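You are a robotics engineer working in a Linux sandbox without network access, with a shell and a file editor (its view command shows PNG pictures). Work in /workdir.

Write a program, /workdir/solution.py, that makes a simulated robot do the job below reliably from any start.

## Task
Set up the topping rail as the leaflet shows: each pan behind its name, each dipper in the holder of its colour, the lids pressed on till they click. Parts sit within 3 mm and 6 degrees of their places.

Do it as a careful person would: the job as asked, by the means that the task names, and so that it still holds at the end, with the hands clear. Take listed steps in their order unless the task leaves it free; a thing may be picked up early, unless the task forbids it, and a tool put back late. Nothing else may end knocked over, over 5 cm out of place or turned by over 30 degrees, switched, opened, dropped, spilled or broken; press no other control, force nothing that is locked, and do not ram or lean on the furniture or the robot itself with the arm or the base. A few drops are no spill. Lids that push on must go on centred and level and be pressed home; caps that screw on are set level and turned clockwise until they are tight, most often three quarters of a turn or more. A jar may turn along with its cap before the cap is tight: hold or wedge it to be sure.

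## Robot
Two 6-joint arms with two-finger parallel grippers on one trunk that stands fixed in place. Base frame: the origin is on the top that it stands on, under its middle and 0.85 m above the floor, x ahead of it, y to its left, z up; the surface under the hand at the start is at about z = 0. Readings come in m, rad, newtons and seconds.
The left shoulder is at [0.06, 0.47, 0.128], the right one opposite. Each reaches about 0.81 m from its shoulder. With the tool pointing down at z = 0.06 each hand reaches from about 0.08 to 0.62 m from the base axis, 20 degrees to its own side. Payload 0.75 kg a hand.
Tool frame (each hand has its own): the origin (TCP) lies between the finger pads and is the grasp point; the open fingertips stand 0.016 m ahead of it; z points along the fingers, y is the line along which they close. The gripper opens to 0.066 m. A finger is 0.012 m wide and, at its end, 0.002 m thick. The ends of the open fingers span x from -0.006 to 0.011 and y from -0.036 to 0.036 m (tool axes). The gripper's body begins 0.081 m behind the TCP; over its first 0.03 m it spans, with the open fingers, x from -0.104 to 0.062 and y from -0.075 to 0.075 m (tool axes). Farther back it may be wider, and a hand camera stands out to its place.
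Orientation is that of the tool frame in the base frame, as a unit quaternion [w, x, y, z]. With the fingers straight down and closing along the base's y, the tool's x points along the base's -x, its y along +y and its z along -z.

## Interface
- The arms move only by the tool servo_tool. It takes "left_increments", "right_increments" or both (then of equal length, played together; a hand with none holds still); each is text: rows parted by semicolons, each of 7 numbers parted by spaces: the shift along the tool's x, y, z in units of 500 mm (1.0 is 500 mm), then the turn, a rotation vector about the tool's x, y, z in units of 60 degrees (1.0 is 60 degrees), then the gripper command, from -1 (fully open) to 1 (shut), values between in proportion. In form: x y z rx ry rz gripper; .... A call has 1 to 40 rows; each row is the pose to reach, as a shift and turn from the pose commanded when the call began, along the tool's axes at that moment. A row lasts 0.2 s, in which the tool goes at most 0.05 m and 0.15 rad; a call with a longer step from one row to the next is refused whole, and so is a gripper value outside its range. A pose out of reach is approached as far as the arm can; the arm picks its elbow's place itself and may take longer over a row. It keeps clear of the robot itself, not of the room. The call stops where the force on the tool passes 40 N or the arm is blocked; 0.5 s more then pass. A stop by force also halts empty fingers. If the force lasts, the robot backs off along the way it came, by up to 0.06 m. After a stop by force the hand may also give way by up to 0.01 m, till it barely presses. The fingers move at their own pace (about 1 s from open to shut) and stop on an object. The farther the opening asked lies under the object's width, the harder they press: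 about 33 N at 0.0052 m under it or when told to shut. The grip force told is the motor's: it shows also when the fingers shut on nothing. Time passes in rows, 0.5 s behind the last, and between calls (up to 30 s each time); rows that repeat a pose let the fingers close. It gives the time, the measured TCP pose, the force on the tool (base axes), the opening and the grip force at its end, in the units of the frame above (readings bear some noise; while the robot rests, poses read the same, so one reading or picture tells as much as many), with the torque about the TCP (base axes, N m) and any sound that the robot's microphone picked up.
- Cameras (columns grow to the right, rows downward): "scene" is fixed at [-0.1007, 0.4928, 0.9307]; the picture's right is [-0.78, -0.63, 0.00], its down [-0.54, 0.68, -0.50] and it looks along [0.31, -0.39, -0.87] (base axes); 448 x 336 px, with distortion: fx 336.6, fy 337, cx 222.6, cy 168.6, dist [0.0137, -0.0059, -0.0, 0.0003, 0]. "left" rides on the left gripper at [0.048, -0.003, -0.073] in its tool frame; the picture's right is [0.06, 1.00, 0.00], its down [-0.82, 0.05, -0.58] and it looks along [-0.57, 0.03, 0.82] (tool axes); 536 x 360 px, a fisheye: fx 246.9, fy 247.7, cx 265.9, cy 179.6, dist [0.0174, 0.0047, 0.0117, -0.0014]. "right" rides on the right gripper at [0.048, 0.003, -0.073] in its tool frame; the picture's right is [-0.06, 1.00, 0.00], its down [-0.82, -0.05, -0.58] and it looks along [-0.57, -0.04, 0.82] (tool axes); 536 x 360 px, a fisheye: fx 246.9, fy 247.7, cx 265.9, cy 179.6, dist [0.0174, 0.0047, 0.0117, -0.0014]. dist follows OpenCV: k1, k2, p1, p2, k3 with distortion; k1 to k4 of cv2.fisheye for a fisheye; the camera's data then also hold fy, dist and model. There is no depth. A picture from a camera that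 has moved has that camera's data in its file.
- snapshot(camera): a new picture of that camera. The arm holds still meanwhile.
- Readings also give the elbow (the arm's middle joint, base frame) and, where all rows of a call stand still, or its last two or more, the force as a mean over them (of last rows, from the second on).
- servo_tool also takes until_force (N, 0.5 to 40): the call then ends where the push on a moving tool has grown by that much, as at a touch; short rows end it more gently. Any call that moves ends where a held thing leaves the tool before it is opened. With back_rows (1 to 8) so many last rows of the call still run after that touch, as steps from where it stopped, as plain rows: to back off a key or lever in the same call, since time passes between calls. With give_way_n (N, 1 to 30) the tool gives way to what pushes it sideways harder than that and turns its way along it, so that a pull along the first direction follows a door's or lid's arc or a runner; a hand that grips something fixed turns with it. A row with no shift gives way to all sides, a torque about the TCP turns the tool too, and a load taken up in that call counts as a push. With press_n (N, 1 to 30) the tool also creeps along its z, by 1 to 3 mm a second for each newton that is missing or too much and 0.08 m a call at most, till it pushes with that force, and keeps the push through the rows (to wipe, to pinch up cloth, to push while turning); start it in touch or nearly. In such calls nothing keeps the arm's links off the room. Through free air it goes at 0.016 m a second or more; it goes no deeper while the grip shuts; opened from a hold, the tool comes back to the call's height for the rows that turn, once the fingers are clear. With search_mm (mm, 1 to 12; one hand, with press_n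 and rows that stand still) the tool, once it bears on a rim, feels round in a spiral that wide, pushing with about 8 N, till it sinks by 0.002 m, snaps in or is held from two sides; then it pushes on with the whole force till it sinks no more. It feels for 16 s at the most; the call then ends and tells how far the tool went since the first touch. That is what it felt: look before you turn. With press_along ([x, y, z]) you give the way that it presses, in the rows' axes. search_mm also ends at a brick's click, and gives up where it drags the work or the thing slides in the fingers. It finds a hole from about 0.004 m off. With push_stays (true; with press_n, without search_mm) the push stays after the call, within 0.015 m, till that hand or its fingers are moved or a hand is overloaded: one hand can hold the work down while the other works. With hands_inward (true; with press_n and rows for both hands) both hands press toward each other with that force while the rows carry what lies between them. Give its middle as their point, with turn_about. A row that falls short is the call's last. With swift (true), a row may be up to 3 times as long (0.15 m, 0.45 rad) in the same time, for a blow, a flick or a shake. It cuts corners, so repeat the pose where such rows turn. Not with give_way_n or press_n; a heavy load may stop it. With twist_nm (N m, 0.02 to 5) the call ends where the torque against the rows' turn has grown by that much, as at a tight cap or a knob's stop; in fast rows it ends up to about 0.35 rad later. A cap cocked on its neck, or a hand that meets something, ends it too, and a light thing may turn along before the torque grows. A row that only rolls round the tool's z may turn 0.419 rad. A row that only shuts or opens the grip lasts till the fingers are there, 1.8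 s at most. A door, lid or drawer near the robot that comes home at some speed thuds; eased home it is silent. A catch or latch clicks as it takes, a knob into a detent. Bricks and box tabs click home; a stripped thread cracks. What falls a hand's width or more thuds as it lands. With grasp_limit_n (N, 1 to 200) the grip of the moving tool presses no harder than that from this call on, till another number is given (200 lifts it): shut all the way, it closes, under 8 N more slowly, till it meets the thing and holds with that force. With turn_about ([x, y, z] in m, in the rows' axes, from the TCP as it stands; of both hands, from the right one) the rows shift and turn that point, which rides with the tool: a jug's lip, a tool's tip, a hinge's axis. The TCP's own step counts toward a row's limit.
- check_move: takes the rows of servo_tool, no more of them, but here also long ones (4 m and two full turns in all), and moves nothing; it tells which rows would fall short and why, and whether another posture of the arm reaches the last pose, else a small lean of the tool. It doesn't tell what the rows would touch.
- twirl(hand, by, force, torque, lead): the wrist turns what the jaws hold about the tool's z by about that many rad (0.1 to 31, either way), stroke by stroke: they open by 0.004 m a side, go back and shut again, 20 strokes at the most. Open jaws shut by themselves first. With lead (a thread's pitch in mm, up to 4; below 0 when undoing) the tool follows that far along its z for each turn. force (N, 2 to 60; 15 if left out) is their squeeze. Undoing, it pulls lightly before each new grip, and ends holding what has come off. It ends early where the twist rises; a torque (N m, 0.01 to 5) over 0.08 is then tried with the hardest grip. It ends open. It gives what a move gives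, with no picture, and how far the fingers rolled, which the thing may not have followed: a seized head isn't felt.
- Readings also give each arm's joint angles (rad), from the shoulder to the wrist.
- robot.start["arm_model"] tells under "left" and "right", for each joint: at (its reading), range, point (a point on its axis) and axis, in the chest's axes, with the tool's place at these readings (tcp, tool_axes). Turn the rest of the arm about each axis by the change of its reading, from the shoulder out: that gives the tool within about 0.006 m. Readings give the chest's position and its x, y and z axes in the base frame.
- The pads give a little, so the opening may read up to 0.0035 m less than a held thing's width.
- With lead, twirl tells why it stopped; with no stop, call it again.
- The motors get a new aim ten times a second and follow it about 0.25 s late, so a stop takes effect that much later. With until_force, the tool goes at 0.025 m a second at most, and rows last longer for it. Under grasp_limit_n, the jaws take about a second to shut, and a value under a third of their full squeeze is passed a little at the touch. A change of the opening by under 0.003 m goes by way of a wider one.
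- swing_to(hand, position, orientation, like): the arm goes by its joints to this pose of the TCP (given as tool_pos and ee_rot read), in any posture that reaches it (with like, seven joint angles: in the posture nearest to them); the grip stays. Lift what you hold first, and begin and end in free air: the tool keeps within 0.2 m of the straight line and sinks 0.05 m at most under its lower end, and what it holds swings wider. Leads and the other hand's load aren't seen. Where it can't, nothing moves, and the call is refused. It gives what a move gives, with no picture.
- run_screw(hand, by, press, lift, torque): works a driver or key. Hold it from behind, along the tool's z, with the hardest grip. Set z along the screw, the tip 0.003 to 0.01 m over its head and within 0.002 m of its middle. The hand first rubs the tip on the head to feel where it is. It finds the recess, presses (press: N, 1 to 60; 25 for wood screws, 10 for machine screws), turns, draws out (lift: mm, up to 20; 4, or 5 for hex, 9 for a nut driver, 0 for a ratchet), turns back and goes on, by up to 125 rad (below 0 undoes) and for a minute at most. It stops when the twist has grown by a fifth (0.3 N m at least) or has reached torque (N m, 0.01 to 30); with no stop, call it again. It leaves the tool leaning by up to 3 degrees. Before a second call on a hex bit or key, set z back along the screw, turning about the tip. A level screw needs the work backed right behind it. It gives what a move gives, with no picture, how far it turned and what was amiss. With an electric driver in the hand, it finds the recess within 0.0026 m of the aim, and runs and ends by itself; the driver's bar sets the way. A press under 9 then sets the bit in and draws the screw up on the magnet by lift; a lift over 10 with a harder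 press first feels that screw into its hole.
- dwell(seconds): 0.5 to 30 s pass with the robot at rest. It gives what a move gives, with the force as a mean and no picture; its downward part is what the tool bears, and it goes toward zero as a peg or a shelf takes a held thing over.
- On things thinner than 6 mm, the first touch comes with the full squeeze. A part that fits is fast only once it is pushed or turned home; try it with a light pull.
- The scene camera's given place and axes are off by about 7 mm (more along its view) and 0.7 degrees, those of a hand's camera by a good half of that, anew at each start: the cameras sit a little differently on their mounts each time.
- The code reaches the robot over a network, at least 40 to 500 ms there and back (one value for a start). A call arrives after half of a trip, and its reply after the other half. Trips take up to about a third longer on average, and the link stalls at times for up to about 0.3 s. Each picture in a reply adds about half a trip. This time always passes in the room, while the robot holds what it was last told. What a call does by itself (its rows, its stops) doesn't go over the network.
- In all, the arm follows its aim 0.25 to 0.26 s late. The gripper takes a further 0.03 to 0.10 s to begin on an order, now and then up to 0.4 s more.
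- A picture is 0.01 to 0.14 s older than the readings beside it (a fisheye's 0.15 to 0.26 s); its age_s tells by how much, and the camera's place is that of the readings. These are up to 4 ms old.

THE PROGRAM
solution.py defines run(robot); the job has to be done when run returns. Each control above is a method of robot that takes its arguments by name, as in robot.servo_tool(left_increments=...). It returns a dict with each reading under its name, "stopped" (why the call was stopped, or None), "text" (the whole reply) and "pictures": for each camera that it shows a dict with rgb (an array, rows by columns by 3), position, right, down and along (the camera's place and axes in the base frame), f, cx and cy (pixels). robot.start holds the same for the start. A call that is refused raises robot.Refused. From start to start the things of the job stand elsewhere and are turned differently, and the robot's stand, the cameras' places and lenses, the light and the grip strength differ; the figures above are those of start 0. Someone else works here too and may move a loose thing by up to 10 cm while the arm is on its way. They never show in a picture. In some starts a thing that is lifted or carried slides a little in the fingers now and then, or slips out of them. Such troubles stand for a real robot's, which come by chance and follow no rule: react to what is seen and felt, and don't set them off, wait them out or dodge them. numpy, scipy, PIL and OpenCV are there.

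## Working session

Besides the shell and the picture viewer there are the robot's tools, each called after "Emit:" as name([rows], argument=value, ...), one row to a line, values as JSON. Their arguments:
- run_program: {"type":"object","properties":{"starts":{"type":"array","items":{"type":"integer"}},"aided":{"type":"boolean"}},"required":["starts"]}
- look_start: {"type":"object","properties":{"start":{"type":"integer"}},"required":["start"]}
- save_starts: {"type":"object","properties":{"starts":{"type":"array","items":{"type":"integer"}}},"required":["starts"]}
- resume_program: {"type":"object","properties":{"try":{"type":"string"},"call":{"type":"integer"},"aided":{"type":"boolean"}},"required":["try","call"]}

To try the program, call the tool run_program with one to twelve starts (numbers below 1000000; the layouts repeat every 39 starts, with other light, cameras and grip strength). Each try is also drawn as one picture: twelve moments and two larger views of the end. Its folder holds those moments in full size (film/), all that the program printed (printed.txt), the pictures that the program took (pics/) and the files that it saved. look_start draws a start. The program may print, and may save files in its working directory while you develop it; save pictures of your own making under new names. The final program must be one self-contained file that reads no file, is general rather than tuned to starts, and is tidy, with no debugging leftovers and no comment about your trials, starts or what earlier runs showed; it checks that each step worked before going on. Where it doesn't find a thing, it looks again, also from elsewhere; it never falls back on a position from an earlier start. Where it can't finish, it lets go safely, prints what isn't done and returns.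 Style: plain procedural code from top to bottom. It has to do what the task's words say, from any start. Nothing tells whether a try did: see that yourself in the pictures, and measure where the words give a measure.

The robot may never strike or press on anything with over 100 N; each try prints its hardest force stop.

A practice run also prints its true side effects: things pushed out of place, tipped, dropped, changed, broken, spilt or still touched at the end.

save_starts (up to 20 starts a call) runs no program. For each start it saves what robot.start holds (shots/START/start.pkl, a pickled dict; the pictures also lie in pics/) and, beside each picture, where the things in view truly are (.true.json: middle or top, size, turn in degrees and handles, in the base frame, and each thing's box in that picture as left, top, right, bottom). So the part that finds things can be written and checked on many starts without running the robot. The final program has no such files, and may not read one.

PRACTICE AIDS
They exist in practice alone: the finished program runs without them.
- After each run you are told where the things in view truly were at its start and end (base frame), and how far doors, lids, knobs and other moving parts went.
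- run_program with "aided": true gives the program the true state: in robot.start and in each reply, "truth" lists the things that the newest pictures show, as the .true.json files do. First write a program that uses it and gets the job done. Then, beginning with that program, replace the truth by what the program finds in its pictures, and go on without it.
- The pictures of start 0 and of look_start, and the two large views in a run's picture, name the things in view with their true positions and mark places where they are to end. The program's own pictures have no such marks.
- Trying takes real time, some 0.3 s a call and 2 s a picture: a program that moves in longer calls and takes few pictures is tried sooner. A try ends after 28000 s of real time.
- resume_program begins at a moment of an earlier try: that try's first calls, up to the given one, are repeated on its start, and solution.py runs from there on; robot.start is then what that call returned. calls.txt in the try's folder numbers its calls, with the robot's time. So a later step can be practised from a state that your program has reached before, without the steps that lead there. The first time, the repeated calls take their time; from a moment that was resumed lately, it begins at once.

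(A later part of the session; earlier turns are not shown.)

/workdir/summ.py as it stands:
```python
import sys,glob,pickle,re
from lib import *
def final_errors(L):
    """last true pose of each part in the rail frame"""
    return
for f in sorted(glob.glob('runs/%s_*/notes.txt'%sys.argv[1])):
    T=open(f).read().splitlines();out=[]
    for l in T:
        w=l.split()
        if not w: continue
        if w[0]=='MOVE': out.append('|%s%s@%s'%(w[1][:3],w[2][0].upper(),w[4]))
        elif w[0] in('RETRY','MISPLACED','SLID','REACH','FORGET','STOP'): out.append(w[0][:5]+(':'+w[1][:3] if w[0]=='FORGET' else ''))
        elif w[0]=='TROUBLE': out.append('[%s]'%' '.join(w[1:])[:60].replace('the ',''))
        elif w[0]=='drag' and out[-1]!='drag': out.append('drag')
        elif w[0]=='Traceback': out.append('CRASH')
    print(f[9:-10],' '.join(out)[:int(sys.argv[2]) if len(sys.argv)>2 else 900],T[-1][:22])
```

Emit:
run_program(starts=[39,42,50,53,58,67], aided=true)

```text
start 39: the program ran to its end; ended at 1411 s after 680 calls; force stops 0; side effects: none; picture: runs/019_start39/film.png
truly, at the start (base frame, m): topping rail middle [0.335, 0.041, 0.043], turned -90.0 degrees; tapioca pan middle [0.421, 0.324, 0.033], turned -78.0 degrees; dipper middle [0.3, -0.161, 0.064], turned -89.0 degrees; mango jelly pan middle [0.244, 0.435, 0.033], turned -82.0 degrees; dipper middle [0.362, -0.16, 0.064], turned -89.0 degrees; red bean pan middle [0.398, 0.452, 0.033], turned -79.0 degrees; dipper middle [0.238, -0.162, 0.064], turned -89.0 degrees; ice pack middle [0.133, 0.103, 0.011], turned -58.0 degrees; support bar middle [0.289, -0.219, 0.013], turned -89.0 degrees; ice pack middle [0.481, 0.029, 0.011], turned -82.0 degrees; support bar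 middle [0.144, -0.228, 0.007], turned -176.0 degrees; pan lid middle [0.447, -0.211, 0.02], turned -89.0 degrees; pan lid middle [0.43, -0.315, 0.02], turned 90.0 degrees; pan lid middle [0.292, -0.344, 0.02], turned -89.0 degrees; right topping tray middle [0.36, -0.263, 0.005], turned -89.0 degrees; left topping tray middle [0.33, 0.379, 0.005], turned -80.0 degrees
truly, at the end (base frame, m): topping rail middle [0.335, 0.041, 0.043], turned -90.0 degrees; tapioca pan middle [0.363, 0.13, 0.062], turned 89.0 degrees; dipper middle [0.278, 0.131, 0.08], turned -91.0 degrees; mango jelly pan middle [0.362, 0.039, 0.062], turned 90.0 degrees; dipper middle [0.277, 0.043, 0.08], turned -90.0 degrees; red bean pan middle [0.362, -0.051, 0.062], turned -90.0 degrees; dipper middle [0.277, -0.05, 0.08], turned -90.0 degrees; ice pack middle [0.363, -0.025, 0.017], turned -90.0 degrees; support bar middle [0.362, -0.005, 0.078], turned 90.0 degrees; ice pack middle [0.363, 0.101, 0.017], turned -90.0 degrees; support bar middle [0.362, 0.086, 0.078], turned -90.0 degrees; pan lid middle [0.362, 0.039, 0.096], turned -90.0 degrees; pan lid middle [0.363, 0.13, 0.096], turned -91.0 degrees; pan lid middle [0.362, -0.051, 0.096], turned 89.0 degrees; left topping tray middle [0.33, 0.379, 0.005], turned -80.0 degrees; right topping tray middle [0.36, -0.263, 0.005], turned -89.0 degrees
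truly, parts that move: middle bench drawer slides from 0 (shut) to 340 (open) mm: 0 at the start, 0 to 0 on the way, 0 at the end; coffee scale tare key slides from 0 (shut) to 2 (open) mm: -0 at the start, -0 to -0 on the way, -0 at the end; coffee scale power key slides from 0 (shut) to 2 (open) mm: -0 at the start, -0 to -0 on the way, -0 at the end
The rail is set up.

start 42: the program ran to its end; ended at 1417 s after 682 calls; force stops 0; side effects: none; picture: runs/019_start42/film.png
truly, at the start (base frame, m): topping rail middle [0.294, -0.111, 0.043], turned 90.0 degrees; tapioca pan middle [0.36, 0.123, 0.033], turned -95.0 degrees; dipper middle [0.237, -0.359, 0.064], turned -89.0 degrees; mango jelly pan middle [0.224, 0.281, 0.033], turned -99.0 degrees; dipper middle [0.299, -0.358, 0.064], turned -89.0 degrees; red bean pan middle [0.376, 0.252, 0.033], turned -96.0 degrees; dipper middle [0.175, -0.361, 0.064], turned -89.0 degrees; ice pack middle [0.247, 0.142, 0.017], turned -97.0 degrees; support bar middle [0.226, -0.418, 0.013], turned -89.0 degrees; ice pack middle [0.045, -0.152, 0.011], turned -56.0 degrees; support bar middle [0.227, -0.46, 0.013], turned -89.0 degrees; pan lid middle [0.384, -0.409, 0.02], turned -89.0 degrees; pan lid middle [0.387, -0.531, 0.02], turned -89.0 degrees; pan lid middle [0.229, -0.543, 0.02], turned -89.0 degrees; water pitcher lid middle [0.566, 0.438, 0.288], turned -111.0 degrees; water pitcher middle [0.549, 0.444, 0.15], turned -111.0 degrees
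truly, at the end (base frame, m): topping rail middle [0.294, -0.111, 0.043], turned 90.0 degrees; tapioca pan middle [0.267, -0.202, 0.062], turned -90.0 degrees; dipper middle [0.352, -0.202, 0.08], turned 89.0 degrees; mango jelly pan middle [0.267, -0.112, 0.062], turned -90.0 degrees; dipper middle [0.352, -0.112, 0.08], turned 90.0 degrees; red bean pan middle [0.266, -0.02, 0.062], turned -90.0 degrees; dipper middle [0.351, -0.021, 0.08], turned 90.0 degrees; support bar middle [0.266, -0.066, 0.078], turned -90.0 degrees; ice pack middle [0.267, -0.17, 0.017], turned 91.0 degrees; support bar middle [0.266, -0.157, 0.078], turned -90.0 degrees; pan lid middle [0.267, -0.112, 0.096], turned -90.0 degrees; pan lid middle [0.267, -0.202, 0.096], turned -90.0 degrees; pan lid middle [0.266, -0.02, 0.096], turned -90.0 degrees; right topping tray middle [0.297, -0.461, 0.005], turned -89.0 degrees; water pitcher lid middle [0.566, 0.438, 0.288], turned -111.0 degrees; water pitcher middle [0.549, 0.444, 0.15], turned -111.0 degrees
truly, parts that move: pocket scale tare key slides from 0 (shut) to 2 (open) mm: -0 at the start, -0 to -0 on the way, -0 at the end; pocket scale power key slides from 0 (shut) to 2 (open) mm: -0 at the start, -0 to -0 on the way, -0 at the end; coffee scale tare key slides from 0 (shut) to 2 (open) mm: -0 at the start, -0 to -0 on the way, -0 at the end; middle bench drawer slides from 0 (shut) to 340 (open) mm: 0 at the start, 0 to 0 on the way, 0 at the end
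The rail is set up.

start 50: the program ran to its end; ended at 1239 s after 588 calls; force stops 0; side effects: none; picture: runs/019_start50/film.png
truly, at the start (base frame, m): topping rail middle [0.327, 0.036, 0.043], turned 99.0 degrees; tapioca pan middle [0.455, 0.272, 0.033], turned -90.0 degrees; dipper middle [0.287, -0.162, 0.064], turned -90.0 degrees; mango jelly pan middle [0.306, 0.418, 0.033], turned -94.0 degrees; dipper middle [0.349, -0.162, 0.064], turned -90.0 degrees; red bean pan middle [0.46, 0.402, 0.033], turned -91.0 degrees; dipper middle [0.225, -0.162, 0.064], turned -90.0 degrees; ice pack middle [0.096, 0.101, 0.011], turned -21.0 degrees; support bar middle [0.275, -0.22, 0.013], turned -90.0 degrees; ice pack middle [0.263, 0.284, 0.017], turned -92.0 degrees; support bar middle [0.145, -0.081, 0.007], turned 21.0 degrees; pan lid middle [0.433, -0.215, 0.02], turned -90.0 degrees; pan lid middle [0.433, -0.337, 0.02], turned -90.0 degrees; pan lid middle [0.275, -0.345, 0.02], turned -90.0 degrees; right topping tray middle [0.345, -0.265, 0.005], turned -90.0 degrees; left topping tray middle [0.378, 0.345, 0.005], turned -92.0 degrees
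truly, at the end (base frame, m): topping rail middle [0.327, 0.036, 0.043], turned 99.0 degrees; tapioca pan middle [0.312, -0.058, 0.062], turned -81.0 degrees; dipper middle [0.399, -0.043, 0.08], turned 98.0 degrees; mango jelly pan middle [0.3, 0.031, 0.062], turned -81.0 degrees; dipper middle [0.383, 0.044, 0.08], turned 99.0 degrees; red bean pan middle [0.286, 0.121, 0.062], turned -81.0 degrees; dipper middle [0.369, 0.133, 0.08], turned 99.0 degrees; ice pack middle [0.288, 0.096, 0.017], turned 99.0 degrees; support bar middle [0.292, 0.076, 0.078], turned -81.0 degrees; ice pack middle [0.309, -0.029, 0.017], turned 99.0 degrees; support bar middle [0.306, -0.014, 0.078], turned 99.0 degrees; pan lid middle [0.286, 0.121, 0.096], turned -81.0 degrees; pan lid middle [0.312, -0.058, 0.096], turned -80.0 degrees; pan lid middle [0.3, 0.031, 0.096], turned 99.0 degrees; left topping tray middle [0.378, 0.345, 0.005], turned -92.0 degrees; right topping tray middle [0.345, -0.265, 0.005], turned -90.0 degrees
truly, parts that move: middle bench drawer slides from 0 (shut) to 340 (open) mm: 0 at the start, 0 to 0 on the way, 0 at the end; coffee scale power key slides from 0 (shut) to 2 (open) mm: -0 at the start, -0 to -0 on the way, -0 at the end; coffee scale tare key slides from 0 (shut) to 2 (open) mm: -0 at the start, -0 to -0 on the way, -0 at the end
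The rail is set up.

start 53: the program ran to its end; ended at 1427 s after 616 calls; force stops 0; side effects: none; picture: runs/019_start53/film.png
truly, at the start (base frame, m): topping rail middle [0.387, -0.057, 0.043], turned -93.0 degrees; tapioca pan middle [0.394, 0.194, 0.033], turned -99.0 degrees; dipper middle [0.301, -0.277, 0.064], turned -90.0 degrees; mango jelly pan middle [0.268, 0.36, 0.033], turned -103.0 degrees; dipper middle [0.363, -0.277, 0.064], turned -90.0 degrees; red bean pan middle [0.409, 0.311, 0.033], turned 163.0 degrees; dipper middle [0.239, -0.277, 0.064], turned -90.0 degrees; ice pack middle [0.116, -0.001, 0.011], turned 64.0 degrees; support bar middle [0.289, -0.335, 0.013], turned -90.0 degrees; ice pack middle [0.265, 0.235, 0.017], turned 33.0 degrees; support bar middle [0.124, -0.155, 0.007], turned -4.0 degrees; pan lid middle [0.456, -0.337, 0.02], turned 5.0 degrees; pan lid middle [0.447, -0.452, 0.02], turned -90.0 degrees; pan lid middle [0.289, -0.46, 0.02], turned -90.0 degrees; left topping tray middle [0.329, 0.277, 0.005], turned -101.0 degrees; right topping tray middle [0.359, -0.38, 0.005], turned -90.0 degrees
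truly, at the end (base frame, m): topping rail middle [0.387, -0.057, 0.043], turned -93.0 degrees; tapioca pan middle [0.421, 0.031, 0.062], turned -93.0 degrees; dipper middle [0.334, 0.036, 0.08], turned -93.0 degrees; mango jelly pan middle [0.414, -0.059, 0.062], turned 86.0 degrees; dipper middle [0.33, -0.053, 0.08], turned -93.0 degrees; red bean pan middle [0.409, -0.149, 0.062], turned 86.0 degrees; dipper middle [0.323, -0.144, 0.08], turned -93.0 degrees; support bar middle [0.418, -0.013, 0.078], turned -93.0 degrees; support bar middle [0.411, -0.104, 0.078], turned 87.0 degrees; pan lid middle [0.409, -0.149, 0.096], turned -93.0 degrees; pan lid middle [0.421, 0.031, 0.096], turned 88.0 degrees; pan lid middle [0.414, -0.059, 0.096], turned 86.0 degrees; right topping tray middle [0.359, -0.38, 0.005], turned -90.0 degrees; left topping tray middle [0.329, 0.277, 0.005], turned -101.0 degrees; water pitcher lid middle [0.616, 0.488, 0.288], turned -111.0 degrees; water pitcher middle [0.599, 0.494, 0.15], turned -111.0 degrees
truly, parts that move: coffee scale power key slides from 0 (shut) to 2 (open) mm: -0 at the start, -0 to -0 on the way, -0 at the end; coffee scale tare key slides from 0 (shut) to 2 (open) mm: -0 at the start, -0 to -0 on the way, -0 at the end; middle bench drawer slides from 0 (shut) to 340 (open) mm: 0 at the start, 0 to 0 on the way, 0 at the end; pocket scale tare key slides from 0 (shut) to 2 (open) mm: -0 at the start, -0 to -0 on the way, -0 at the end
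The rail is set up.

start 58: the program ran to its end; ended at 1232 s after 570 calls; force stops 0; side effects: none; picture: runs/019_start58/film.png
truly, at the start (base frame, m): topping rail middle [0.324, 0.013, 0.043], turned 178.0 degrees; tapioca pan middle [0.44, 0.265, 0.033], turned -89.0 degrees; dipper middle [0.271, -0.183, 0.064], turned -102.0 degrees; mango jelly pan middle [0.286, 0.407, 0.033], turned -93.0 degrees; dipper middle [0.331, -0.196, 0.064], turned -102.0 degrees; red bean pan middle [0.441, 0.395, 0.033], turned -90.0 degrees; dipper middle [0.21, -0.171, 0.064], turned -102.0 degrees; ice pack middle [0.325, 0.271, 0.017], turned -91.0 degrees; support bar middle [0.614, -0.222, 0.007], turned 30.0 degrees; ice pack middle [0.072, 0.159, 0.011], turned -77.0 degrees; support bar middle [0.217, -0.271, 0.013], turned 64.0 degrees; pan lid middle [0.402, -0.266, 0.02], turned -102.0 degrees; pan lid middle [0.377, -0.385, 0.02], turned -102.0 degrees; pan lid middle [0.221, -0.36, 0.02], turned -102.0 degrees; right topping tray middle [0.306, -0.296, 0.005], turned -102.0 degrees; left topping tray middle [0.36, 0.336, 0.005], turned -91.0 degrees
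truly, at the end (base frame, m): topping rail middle [0.324, 0.013, 0.043], turned 178.0 degrees; tapioca pan middle [0.414, -0.018, 0.062], turned 178.0 degrees; dipper middle [0.416, 0.068, 0.08], turned 180.0 degrees; mango jelly pan middle [0.324, -0.015, 0.062], turned 178.0 degrees; dipper middle [0.327, 0.073, 0.08], turned 179.0 degrees; red bean pan middle [0.232, -0.013, 0.062], turned 178.0 degrees; dipper middle [0.235, 0.073, 0.08], turned 179.0 degrees; ice pack middle [0.258, -0.012, 0.017], turned 178.0 degrees; support bar middle [0.278, -0.012, 0.078], turned 178.0 degrees; ice pack middle [0.384, -0.016, 0.017], turned 177.0 degrees; support bar middle [0.368, -0.015, 0.078], turned -2.0 degrees; pan lid middle [0.232, -0.013, 0.096], turned -2.0 degrees; pan lid middle [0.324, -0.015, 0.096], turned 178.0 degrees; pan lid middle [0.414, -0.018, 0.096], turned 178.0 degrees; left topping tray middle [0.36, 0.336, 0.005], turned -91.0 degrees; right topping tray middle [0.306, -0.296, 0.005], turned -102.0 degrees
truly, parts that move: middle bench drawer slides from 0 (shut) to 340 (open) mm: 0 at the start, 0 to 0 on the way, 0 at the end; coffee scale tare key slides from 0 (shut) to 2 (open) mm: -0 at the start, -0 to -0 on the way, -0 at the end; coffee scale power key slides from 0 (shut) to 2 (open) mm: -0 at the start, -0 to -0 on the way, -0 at the end; pocket scale tare key slides from 0 (shut) to 2 (open) mm: -0 at the start, -0 to -0 on the way, -0 at the end
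The rail is set up.

start 67: the program ran to its end; ended at 1606 s after 626 calls; force stops 0; side effects: none; picture: runs/019_start67/film.png
truly, at the start (base frame, m): topping rail middle [0.266, -0.049, 0.043], turned -21.0 degrees; tapioca pan middle [0.399, 0.196, 0.033], turned -82.0 degrees; dipper middle [0.219, -0.312, 0.064], turned -87.0 degrees; mango jelly pan middle [0.231, 0.32, 0.033], turned -86.0 degrees; dipper middle [0.281, -0.308, 0.064], turned -87.0 degrees; red bean pan middle [0.387, 0.325, 0.033], turned -83.0 degrees; dipper middle [0.157, -0.316, 0.064], turned -87.0 degrees; ice pack middle [0.266, 0.225, 0.017], turned -176.0 degrees; support bar middle [0.211, -0.37, 0.013], turned -87.0 degrees; ice pack middle [0.036, 0.2, 0.011], turned 122.0 degrees; support bar middle [0.066, -0.345, 0.007], turned -95.0 degrees; pan lid middle [0.368, -0.356, 0.02], turned -87.0 degrees; pan lid middle [0.376, -0.478, 0.02], turned -87.0 degrees; pan lid middle [0.237, -0.48, 0.02], turned 41.0 degrees; topping rail leaflet middle [0.605, -0.058, 0.133], turned -93.0 degrees; left topping tray middle [0.313, 0.258, 0.005], turned -84.0 degrees
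truly, at the end (base frame, m): topping rail middle [0.266, -0.049, 0.043], turned -21.0 degrees; tapioca pan middle [0.191, 0.01, 0.062], turned 160.0 degrees; dipper middle [0.162, -0.071, 0.08], turned -21.0 degrees; mango jelly pan middle [0.276, -0.023, 0.062], turned 159.0 degrees; dipper middle [0.247, -0.103, 0.08], turned -22.0 degrees; red bean pan middle [0.361, -0.055, 0.062], turned 159.0 degrees; dipper middle [0.328, -0.135, 0.08], turned -21.0 degrees; ice pack middle [0.219, -0.001, 0.017], turned -21.0 degrees; support bar middle [0.234, -0.006, 0.078], turned -21.0 degrees; ice pack middle [0.337, -0.046, 0.017], turned -21.0 degrees; support bar middle [0.318, -0.038, 0.078], turned -21.0 degrees; pan lid middle [0.276, -0.023, 0.096], turned 160.0 degrees; pan lid middle [0.191, 0.01, 0.096], turned 159.0 degrees; pan lid middle [0.361, -0.055, 0.096], turned 159.0 degrees; right topping tray middle [0.283, -0.411, 0.005], turned -87.0 degrees; water pitcher middle [0.549, 0.494, 0.15], turned -111.0 degrees
truly, parts that move: pocket scale tare key slides from 0 (shut) to 2 (open) mm: -0 at the start, -0 to -0 on the way, -0 at the end; coffee scale tare key slides from 0 (shut) to 2 (open) mm: -0 at the start, -0 to -0 on the way, -0 at the end; middle bench drawer slides from 0 (shut) to 340 (open) mm: 0 at the start, 0 to 0 on the way, 0 at the end
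The rail is set up.
```

```bash
cd /workdir; ls; wc -l src/*.py; python3 summ.py 019 400 | head -150
```

```text
P0.pkl
ba.py
ba0.pkl
ba1.pkl
ba1.py
bart.py
body.py
body2.pkl
body3.py
body4.py
body5.py
build.py
cal.pkl
cal0.py
capt.py
capv.py
chg.py
data.py
dbgway.py
ed.py
errs.pkl
exp1.py
exp2.py
exp3.py
exp4.py
exp5.py
explib.py
fr.py
harness.py
jl.py
kin.py
kincal0.py
kincal1.py
kincal2.py
leaf.py
lib.py
mont.py
movetest.py
mv.py
p0.txt
p1.txt
packs.py
partfit.py
pics
plantest.py
railfit.py
runs
shots
show.py
solution.py
src
src_ba
src_v1
src_v2
src_v3
start0
summ.py
t.py
tr.py
up.py
v
vis.py
x1.py
x2.py
x3.py
x4.py
   72 src/a_base.py
   73 src/b_arm.py
  185 src/c_shapes.py
  181 src/d_see.py
   65 src/e_find.py
  322 src/f_move.py
  266 src/g_survey.py
  194 src/h_plan.py
  318 src/i_work.py
  176 src/j_run.py
 1852 total
start39 |pacR@86 |pacL@118 SLID SLID MISPL drag MISPL drag |barL@225 |barR@262 FORGE:bar [266 bar isn't where it was] |barR@279 |panL@318 |panL@354 |panL@388 |lidR@429 |lidR@463 |lidR@501 |lidL@523 |dipR@557 |dipR@587 |dipR@620 [632 dipper isn't in hand as it should be] |dipR@641 calls 680 cpu 163 {'se
start42 |pacR@88 |pacL@122 SLID [138 pack can't be set in with this grip] |pacL@150 SLID MISPL drag MISPL drag |barR@255 |barR@291 SLID RETRY |panL@337 |panL@369 |panR@392 |panL@426 |panR@449 |lidR@481 |lidR@516 |lidR@550 SLID |dipR@583 SLID |dipR@616 |dipR@648 calls 682 cpu 164 {'se
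start50 |pacL@87 |pacL@118 |barR@151 |barR@186 |panL@221 SLID |panL@257 |panL@288 |panR@311 |lidR@345 |lidR@378 |lidR@419 |dipR@456 |dipR@491 |dipR@533 |dipL@554 calls 588 cpu 155 {'se
start53 |pacR@92 |pacL@129 |barR@161 |barR@196 |panL@234 |panL@266 |panR@290 |panL@335 |panR@357 |lidR@392 |lidR@428 |lidR@464 |dipR@509 |dipR@545 |dipR@579 calls 616 cpu 151 {'se
start58 |pacL@84 |pacR@119 SLID |barR@157 |barR@192 |panL@228 |panL@272 |panL@310 |lidR@353 |lidR@389 |lidR@422 |dipR@466 |dipR@500 |dipR@537 calls 570 cpu 152 {'se
start67 |pacL@110 |pacR@145 FORGE:pac [150 pack isn't where it was] |pacL@166 |pacR@189 [200 fingers didn't get to pack] |pacL@205 |barR@246 |barR@281 |panL@315 |panL@349 |panL@386 |lidR@421 |lidR@456 |lidR@490 |dipR@526 |dipR@558 |dipR@592 calls 626 cpu 176 {'se
```

```bash
cd /workdir; cat src/a_base.py src/b_arm.py src/c_shapes.py
```

```text
from itertools import islice, product

import cv2
import numpy as np
from scipy.optimize import linear_sum_assignment
from scipy.spatial.transform import Rotation

HANDS = ("left", "right")
SIDE, OTHER = {"left": 1.0, "right": -1.0}, {"left": "right", "right": "left"}
UP = np.array([0.0, 0.0, 1.0])


# ---------------------------------------------------------------- poses (4 x 4 matrices)

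def pose(place=(0.0, 0.0, 0.0), turn=None):
    T = np.eye(4)
    T[:3, 3] = place
    if turn is not None:
        T[:3, :3] = turn
    return T


def spin(axis, angle):
    """Rotation matrix about axis 0, 1 or 2."""
    c, s = np.cos(angle), np.sin(angle)
    i, j = (axis + 1) % 3, (axis + 2) % 3
    R = np.eye(3)
    R[i, i], R[i, j], R[j, i], R[j, j] = c, -s, s, c
    return R


def flat(x, y, z, yaw=0.0):
    return pose((x, y, z), spin(2, yaw))


def inverse(T):
    return pose(-T[:3, :3].T @ T[:3, 3], T[:3, :3].T)


def carry(T, points):
    return np.asarray(points) @ T[:3, :3].T + T[:3, 3]


def nudged(T, step):
    """T shifted by step[:3] and turned about its own origin by step[3:], in the outer axes."""
    return pose(T[:3, 3] + step[:3], Rotation.from_rotvec(step[3:]).as_matrix() @ T[:3, :3])


def gap(A, B):
    """The step that takes B to A."""
    return np.r_[A[:3, 3] - B[:3, 3], Rotation.from_matrix(A[:3, :3] @ B[:3, :3].T).as_rotvec()]


def raised(T, height):
    return pose(T[:3, 3] + height * UP, T[:3, :3])


def yaw_of(T):
    return np.arctan2(T[1, 0] - T[0, 1], T[0, 0] + T[1, 1])


def tilt_of(T):
    return np.arccos(np.clip(T[2, 2], -1, 1))


def unit(v):
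    return v / (np.linalg.norm(v, axis=-1, keepdims=True) + 1e-12)


def pointing(yaw, lean=0.0, bank=0.0):
    """Tool axes: fingers down, the camera facing along yaw, the fingers leaning that way by lean."""
    return spin(2, yaw) @ np.diag([-1.0, 1.0, -1.0]) @ spin(1, -lean) @ spin(0, bank)
# ---------------------------------------------------------------- the arms
# An arm's errors are 17 numbers: six joint offsets, the camera's step on its mount (six),
# and the shift (three) and tilt (two) of the arm's foot.

SHOULDER = {hand: np.array([0.06, 0.47 * SIDE[hand], 0.128]) for hand in HANDS}
UPPER_ARM, FOREARM, WRIST_TO_TCP = np.array([0.05955, 0.0, 0.3]), 0.3, 0.1998
JOINT_LOW = np.array([-3.054, -1.815, 0.035, -3.054, -1.832, -3.054])
JOINT_HIGH = np.array([3.054, 1.221, 3.106, 3.054, 2.199, 3.054])
ERROR_SIZES = np.array([15, 6, 5, 50, 40, 40, 4, 3.5, 5, 5, 5, 3, 6, 3, 1, 4, 7]) * 1e-3
MOUNT = {hand: pose((0.0479, -0.003 * SIDE[hand], -0.073),
                    spin(2, -0.0605 * SIDE[hand]) @ spin(1, -0.6126) @ spin(2, np.pi / 2)) for hand in HANDS}


def elbow_and_tool(hand, joints):
    turn = -SIDE[hand]
    upper = spin(2, turn * joints[0]) @ spin(1, joints[1])
    fore = upper @ spin(1, joints[2])
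    axes = fore @ spin(2, turn * joints[3]) @ spin(1, joints[4]) @ spin(2, turn * joints[5])
    elbow = SHOULDER[hand] + upper @ UPPER_ARM
    return elbow, pose(elbow + FOREARM * fore[:, 2] + WRIST_TO_TCP * axes[:, 2], axes)


def tool_at(hand, joints):
    return elbow_and_tool(hand, joints)[1]


def joints_at(hand, T):
    """Elbow-up joint angles for a tool pose; the arm is straight where the pose is out of reach."""
    turn, upper = -SIDE[hand], np.linalg.norm(UPPER_ARM)
    wrist = T[:3, 3] - WRIST_TO_TCP * T[:3, 2] - SHOULDER[hand]
    bend = np.arccos(np.clip((wrist @ wrist - upper ** 2 - FOREARM ** 2) / (2 * upper * FOREARM), -1, 1))
    crank, waist = np.arctan2(UPPER_ARM[0], UPPER_ARM[2]), np.arctan2(wrist[1], wrist[0])
    shoulder = (np.arctan2(np.hypot(*wrist[:2]), wrist[2]) - crank
                - np.arctan2(FOREARM * np.sin(bend), upper + FOREARM * np.cos(bend)))
    M = (spin(2, waist) @ spin(1, shoulder + bend + crank)).T @ T[:3, :3]
    return np.array([turn * waist, shoulder, bend + crank, turn * np.arctan2(M[1, 2], M[0, 2]),
                     np.arccos(np.clip(M[2, 2], -1, 1)), turn * np.arctan2(M[2, 1], -M[2, 0])])


def footing(hand, errors):
    return nudged(pose(SHOULDER[hand]), np.r_[errors[12:], 0]) @ pose(-SHOULDER[hand])


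def true_tool(hand, joints, errors):
    return footing(hand, errors) @ tool_at(hand, joints + errors[:6])


def true_mount(hand, errors):
    return nudged(MOUNT[hand], errors[6:12])


def true_camera(hand, joints, errors):
    return true_tool(hand, joints, errors) @ true_mount(hand, errors)


def motor_joints(hand, T, errors):
    """What the motors have to read for the tool to be truly at T."""
    return joints_at(hand, inverse(footing(hand, errors)) @ T) - errors[:6]


# A finger's cross sections: z, least x, greatest x, inner y and outer y (from the tip's inner face).
FINGER = np.array([[0.016, -0.0035, 0.0085, 0.0003, 0.002], [0.0, -0.009, 0.012, 0.0018, 0.0085],
                   [-0.02, -0.016, 0.016, 0.0038, 0.018], [-0.03, -0.02, 0.02, 0.0048, 0.022],
                   [-0.05, -0.028, 0.029, 0.0068, 0.026], [-0.075, -0.028, 0.029, 0.0075, 0.026]])
FINGERTIP, WIDEST = 0.016, 0.066


def finger_points(opening, side, levels=14):
    z = np.linspace(FINGERTIP, FINGER[-1, 0], levels)
    x0, x1, y0, y1 = (np.interp(-z, -FINGER[:, 0], FINGER[:, k]) for k in (1, 2, 3, 4))
    return np.vstack([np.c_[x, side * (opening / 2 + y), z] for x in (x0, (x0 + x1) / 2, x1) for y in (y0, y1)])




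# ---------------------------------------------------------------- shapes
# A shape's edges are rows of: point, direction, the normals of the two faces that meet there
# (zero on see-through things), the edge's rounding, and 1 where it shows only as an outline.

def edge_rows(points, along, first=(0, 0, 0), second=(0, 0, 0), rounding=0.0, outline_only=0):
    n = len(points)
    vectors = [np.broadcast_to(np.asarray(v, float), (n, 3)) for v in (points, along, first, second)]
    return np.c_[np.hstack(vectors), np.full(n, rounding), np.full(n, outline_only)]


def line(a, b, step=0.004, **faces):
    a, b = np.array(a, float), np.array(b, float)
    n = max(2, int(round(np.linalg.norm(b - a) / step)))
    return edge_rows(a + (b - a) * (np.arange(n)[:, None] + 0.5) / n, unit(b - a), **faces)


def circle(x, y, z, radius, cap=0, wall=0, outline_only=0, n=24):
    """cap and wall give the signs of the flat face's and the round face's normals."""
    angle = (np.arange(n) + 0.5) * 2 * np.pi / n
    out = np.c_[np.cos(angle), np.sin(angle), np.zeros(n)]
    return edge_rows([x, y, z] + radius * out, np.cross(UP, out), cap * UP, wall * out, 0.0, outline_only)


def rounded_frame(a, b, radius, z, step=0.004):
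    rows = []
    for k in range(4):
        R = spin(2, k * np.pi / 2)
        u, v = (a, b) if k % 2 == 0 else (b, a)
        rows.append(line(R @ [u, radius - v, z], R @ [u, v - radius, z], step))
        rows.append(circle(*(R @ [u - radius, v - radius, z]), radius, n=12)[3 * k:3 * k + 3])
    return np.vstack(rows)


def box_edges(low, high, rounding=0.0, step=0.004, outline_only=0):
    ends, rows = (np.array(low) + rounding, np.array(high) - rounding), []
    for k in range(3):
        i, j = (k + 1) % 3, (k + 2) % 3
        for u in (0, 1):
            for v in (0, 1):
                a, b = ends[0].copy(), ends[1].copy()
                a[i] = b[i] = ends[u][i]
                a[j] = b[j] = ends[v][j]
                rows.append(line(a, b, np.broadcast_to(step, 3)[k], first=np.eye(3)[i] * (2 * u - 1), second=np.eye(3)[j] * (2 * v - 1),
                                 rounding=rounding, outline_only=outline_only))
    return np.vstack(rows)


def bevelled_edges(low, high, bevel, step):
    """The edges of a box on which each face meets a bevel."""
    rows, sharp = [], box_edges(low + bevel, high - bevel, 0.0, step)
    points, along, first, second = (sharp[:, k:k + 3] for k in (0, 3, 6, 9))
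    for face in (first, second):
        rows.append(edge_rows(points + bevel * face, along, face, unit(first + second)))
    return np.vstack(rows)


def patch(half_x, half_y, z, x=0.0, y=0.0, count=(4, 5)):
    u, v = np.meshgrid(np.linspace(-half_x, half_x, count[0]), np.linspace(-half_y, half_y, count[1]))
    return np.c_[x + u.ravel(), y + v.ravel(), np.full(u.size, z)]


def box(half_x, half_y, bottom, top, x=0.0, y=0.0):
    return np.array([x - half_x, y - half_y, bottom]), np.array([x + half_x, y + half_y, top])


def shell(low, high, step=0.016):
    axes = [np.linspace(a, b, max(2, int(np.ceil((b - a) / step)) + 1)) for a, b in zip(low, high)]
    grid = np.stack(np.meshgrid(*axes), -1).reshape(-1, 3)
    return grid[((grid == low) | (grid == high)).any(1)]


# The rail's frame: x runs along it from the black holder to the red one, y from the holders to the well.
RIM, FLOOR, LEDGE, WELL_Y, HOLDER_Y, POCKET_X, POCKET_FLOOR = 0.085, 0.006, 0.022, 0.0273, -0.0602, 0.045, 0.071
SLOT_X = {"black": -0.09, "yellow": 0.0, "red": 0.09}
PACK_X, PAN_SEAT, LID_SEAT = 0.0626, 0.0355, 0.0465
FLANGE, PLATE, GRIP_Y = 0.0525, 0.008, 0.0174


def rail_shape():
    end, inner_end, wall, inner_wall, front = 0.1404, 0.1287, 0.0606, 0.0485, -0.0882
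    rows = [line([-end, front, z], [end, front, z], 0.009) for z in (0, LEDGE)]
    rows.append(line([-end, WELL_Y + wall, 0], [end, WELL_Y + wall, 0], 0.012))
    for s in (-1, 1):
        outside, inside, lip = WELL_Y + s * wall, WELL_Y + s * inner_wall, WELL_Y + s * 0.0574
        rows += [line([-end, outside, RIM], [end, outside, RIM], 0.005),
                 line([-inner_end, inside, FLOOR], [inner_end, inside, FLOOR], 0.012),
                 line([s * end, WELL_Y - wall, RIM], [s * end, WELL_Y + wall, RIM], 0.005),
                 line([s * inner_end, WELL_Y - inner_wall, RIM], [s * inner_end, WELL_Y + inner_wall, RIM], 0.005),
                 line([s * inner_end, WELL_Y - inner_wall, FLOOR], [s * inner_end, WELL_Y + inner_wall, FLOOR], 0.01),
                 line([s * end, front, LEDGE], [s * end, WELL_Y - wall, LEDGE], 0.007),
                 line([s * end, front, 0], [s * end, WELL_Y + wall, 0], 0.012),
                 line([s * end, WELL_Y - wall, LEDGE], [s * end, WELL_Y - wall, RIM], 0.008),
                 line([s * end, WELL_Y + wall, 0], [s * end, WELL_Y + wall, RIM], 0.01)]
        stops = [-inner_end, -POCKET_X - 0.0075, -POCKET_X + 0.0075, POCKET_X - 0.0075, POCKET_X + 0.0075, inner_end]
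        for k in range(5):
            y = lip if k % 2 else inside
            rows.append(line([stops[k], y, RIM], [stops[k + 1], y, RIM], 0.005))
        rows += [line([x, inside, RIM], [x, lip, RIM], 0.003) for x in stops[1:5]]
    for x in SLOT_X.values():
        rows += [circle(x, HOLDER_Y, z, radius, cap, side, 1)
                 for z, cap in ((0.034, 1), (LEDGE, -1)) for radius, side in ((0.024, 1), (0.021, -1))]
    walls = [box(end, (wall - inner_wall) / 2, 0, RIM, y=WELL_Y + s * (wall + inner_wall) / 2) for s in (-1, 1)]
    walls += [box((end - inner_end) / 2, wall, 0, RIM, s * (end + inner_end) / 2, WELL_Y) for s in (-1, 1)]
    walls += [box(end, 0.0275, 0, LEDGE, y=-0.0607), box(end, wall, 0, FLOOR, y=WELL_Y)]
    edges = np.vstack(rows)
    marks = [("edge", edges[edges[:, 2] == z][::3], weight) for z, weight in ((RIM, 1.0), (LEDGE, 0.5))]
    marks += [(colour, circle(SLOT_X[colour], HOLDER_Y, 0.027, 0.0225, n=12), 0.2) for colour in ("red", "yellow")]
    return {"edges": edges, "opaque": walls, "solid": walls + [box(0.115, 0.024, 0, 0.034, y=HOLDER_Y)], "marks": marks}


def leaflet_shape():
    """An easel: the origin is the middle of the sheet's lower edge, and it leans back along y."""
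    corners = np.array([[-0.21, 0.135, 0.265], [-0.21, 0, 0], [0.21, 0, 0], [0.21, 0.135, 0.265]])
    fronts = np.r_[np.arange(0, 0.08, 0.008), 0.08, 0.1, 0.12, 0.14]
    steps = [box(0.212, 0.1 - y / 2, 0, 1.97 * back, y=0.1 + y / 2) for y, back in zip(fronts, fronts[1:])]
    sheet = np.vstack([patch(0.2, 0, z, y=z / 1.97, count=(12, 1)) for z in (0.012, 0.055)])
    beside = np.vstack([patch(0.2, 0, 0.012, y=-0.02, count=(8, 1)), patch(0.228, 0.01, 0.012, count=(2, 4))])
    return {"edges": np.vstack([line(a, b, 0.008) for a, b in zip(corners, corners[1:])]), "opaque": steps[2::2],
            "solid": steps, "marks": [("edge", line(corners[1], corners[2], 0.012), 0.6), ("paper", sheet, 0.6),
                                      ("paper", beside, -0.5)]}


def pack_shape():
    body, cap = box(0.0545, 0.0268, 0, 0.022), box(0.003, 0.006, 0.005, 0.017, 0.057)
    return {"edges": box_edges(*body, 0.004, outline_only=1), "opaque": [box(0.052, 0.024, 0.002, 0.02)],
            "solid": [body, cap],
            "marks": [("edge", rounded_frame(0.054, 0.026, 0.004, 0.019, 0.008), 0.3),
                      ("blue", patch(0.049, 0.022, 0.019, count=(7, 4)), 0.8),
                      ("blue", rounded_frame(0.066, 0.039, 0.01, 0.019, 0.02), -0.5)]}


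def bar_shape():
    body = box(0.007, 0.057, 0, 0.014)
    sides = [np.vstack([line([x, -0.057, z], [x, 0.057, z], 0.008) for x in (-0.007, 0.007)]) for z in (0, 0.012)]
    ends = np.vstack([line([-0.006, y, 0.012], [0.006, y, 0.012]) for y in (-0.057, 0.057)])
    beyond = np.vstack([line([x, s * 0.065, 0.012], [x, s * 0.085, 0.012], 0.007)
                        for x in (-0.007, 0.007) for s in (-1, 1)])
    middle = patch(0.002, 0.05, 0.012, count=(2, 6))
    return {"edges": bevelled_edges(*body, 0.0008, (0.0016, 0.005, 0.004)), "opaque": [box(0.0064, 0.0564, 0.0006, 0.0134)], "solid": [body],
            "marks": [("edge", sides[0], 0.4), ("edge", sides[1], 0.8), ("edge", ends, 0.3), ("edge", beyond, -0.5),
                      ("green", middle, -0.5), ("blue", middle, -0.5)]}


def pan_shape(colour):
    flange, food = (0.0443, 0.0543, 0.014, FLANGE), (0.0314, 0.0414, 0.0065, 0.03)
    return {"edges": np.vstack([rounded_frame(*flange), rounded_frame(*food)]),
            "opaque": [box(0.029, 0.039, 0.003, 0.026)], "solid": [box(0.0443, 0.0543, 0, 0.053)],
            "marks": [("edge", rounded_frame(*flange, 0.01), 0.4), ("edge", rounded_frame(*food, 0.01), 0.3),
                      (colour, patch(0.026, 0.036, 0.03, count=(5, 6)), 0.8),
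                      (colour, rounded_frame(0.046, 0.056, 0.01, 0.03, 0.02), -0.6)]}


def lid_shape():
    plate, plug, handle = (0.0441, 0.0541, 0.014), (0.0339, 0.0439, 0.008), box(0.0064, 0.0193, PLATE, 0.0273)
    rows = [rounded_frame(*plate, PLATE), rounded_frame(*plug, 0.0058), box_edges(*handle, 0.0003, 0.003)]
    return {"edges": np.vstack(rows), "opaque": [handle], "solid": [box(0.0441, 0.0541, 0, PLATE + 0.001), handle],
            "marks": [("edge", rounded_frame(*plate, PLATE, 0.01), 0.6), ("edge", rounded_frame(*plug, PLATE, 0.01), 0.3),
                      ("edge", rounded_frame(0.0065, 0.0195, 0.001, 0.027, 0.006), 0.3),
                      ("white", patch(0.003, 0.016, 0.027, count=(2, 6)), 0.3),
                      ("white", rounded_frame(0.022, 0.034, 0.005, 0.027, 0.015), -0.2)]}


def dipper_shape(colour):
    grip = box(0.0076, 0.005, 0.0712, 0.1153, y=GRIP_Y)
    rows = [circle(0, 0, 0.0297, 0.0183, 1, 1), circle(0, 0, 0.0005, 0.0188, -1, 1, 1), box_edges(*grip, 0.0022, 0.003, 1)]
    rows += [line([x, GRIP_Y, 0.035], [x, GRIP_Y, 0.068]) for x in (-0.0064, 0.0064)]
    heights = (0.085, 0.105)
    on_grip = np.vstack([patch(0.003, 0.001, z, y=GRIP_Y, count=(3, 2)) for z in heights])
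    around = np.vstack([circle(0, GRIP_Y, z, 0.025, n=8) for z in heights])
    return {"edges": np.vstack(rows), "opaque": [box(0.006, 0.004, 0.073, 0.113, y=GRIP_Y), box(0.013, 0.013, 0, 0.027)],
            "solid": [box(0.019, 0.019, 0, 0.03), box(0.0095, 0.008, 0.03, 0.1153, y=GRIP_Y)],
            "marks": [("edge", circle(0, 0, 0.03, 0.0183), 0.8), (colour, on_grip, 0.7), (colour, around, -0.4)]}


SHAPES = {("rail", None): rail_shape(), ("leaflet", None): leaflet_shape(), ("pack", None): pack_shape(),
          ("bar", None): bar_shape(), ("lid", None): lid_shape(),
          **{("pan", colour): pan_shape(colour) for colour in SLOT_X},
          **{("dipper", colour): dipper_shape(colour) for colour in SLOT_X}}
for entry in SHAPES.values():
    entry["hull"] = np.vstack([shell(low, high, 0.02) for low, high in entry["solid"]])
    entry["core"] = np.vstack([shell(0.8 * low + 0.2 * high, 0.2 * low + 0.8 * high, 0.02) for low, high in entry["solid"]])
```

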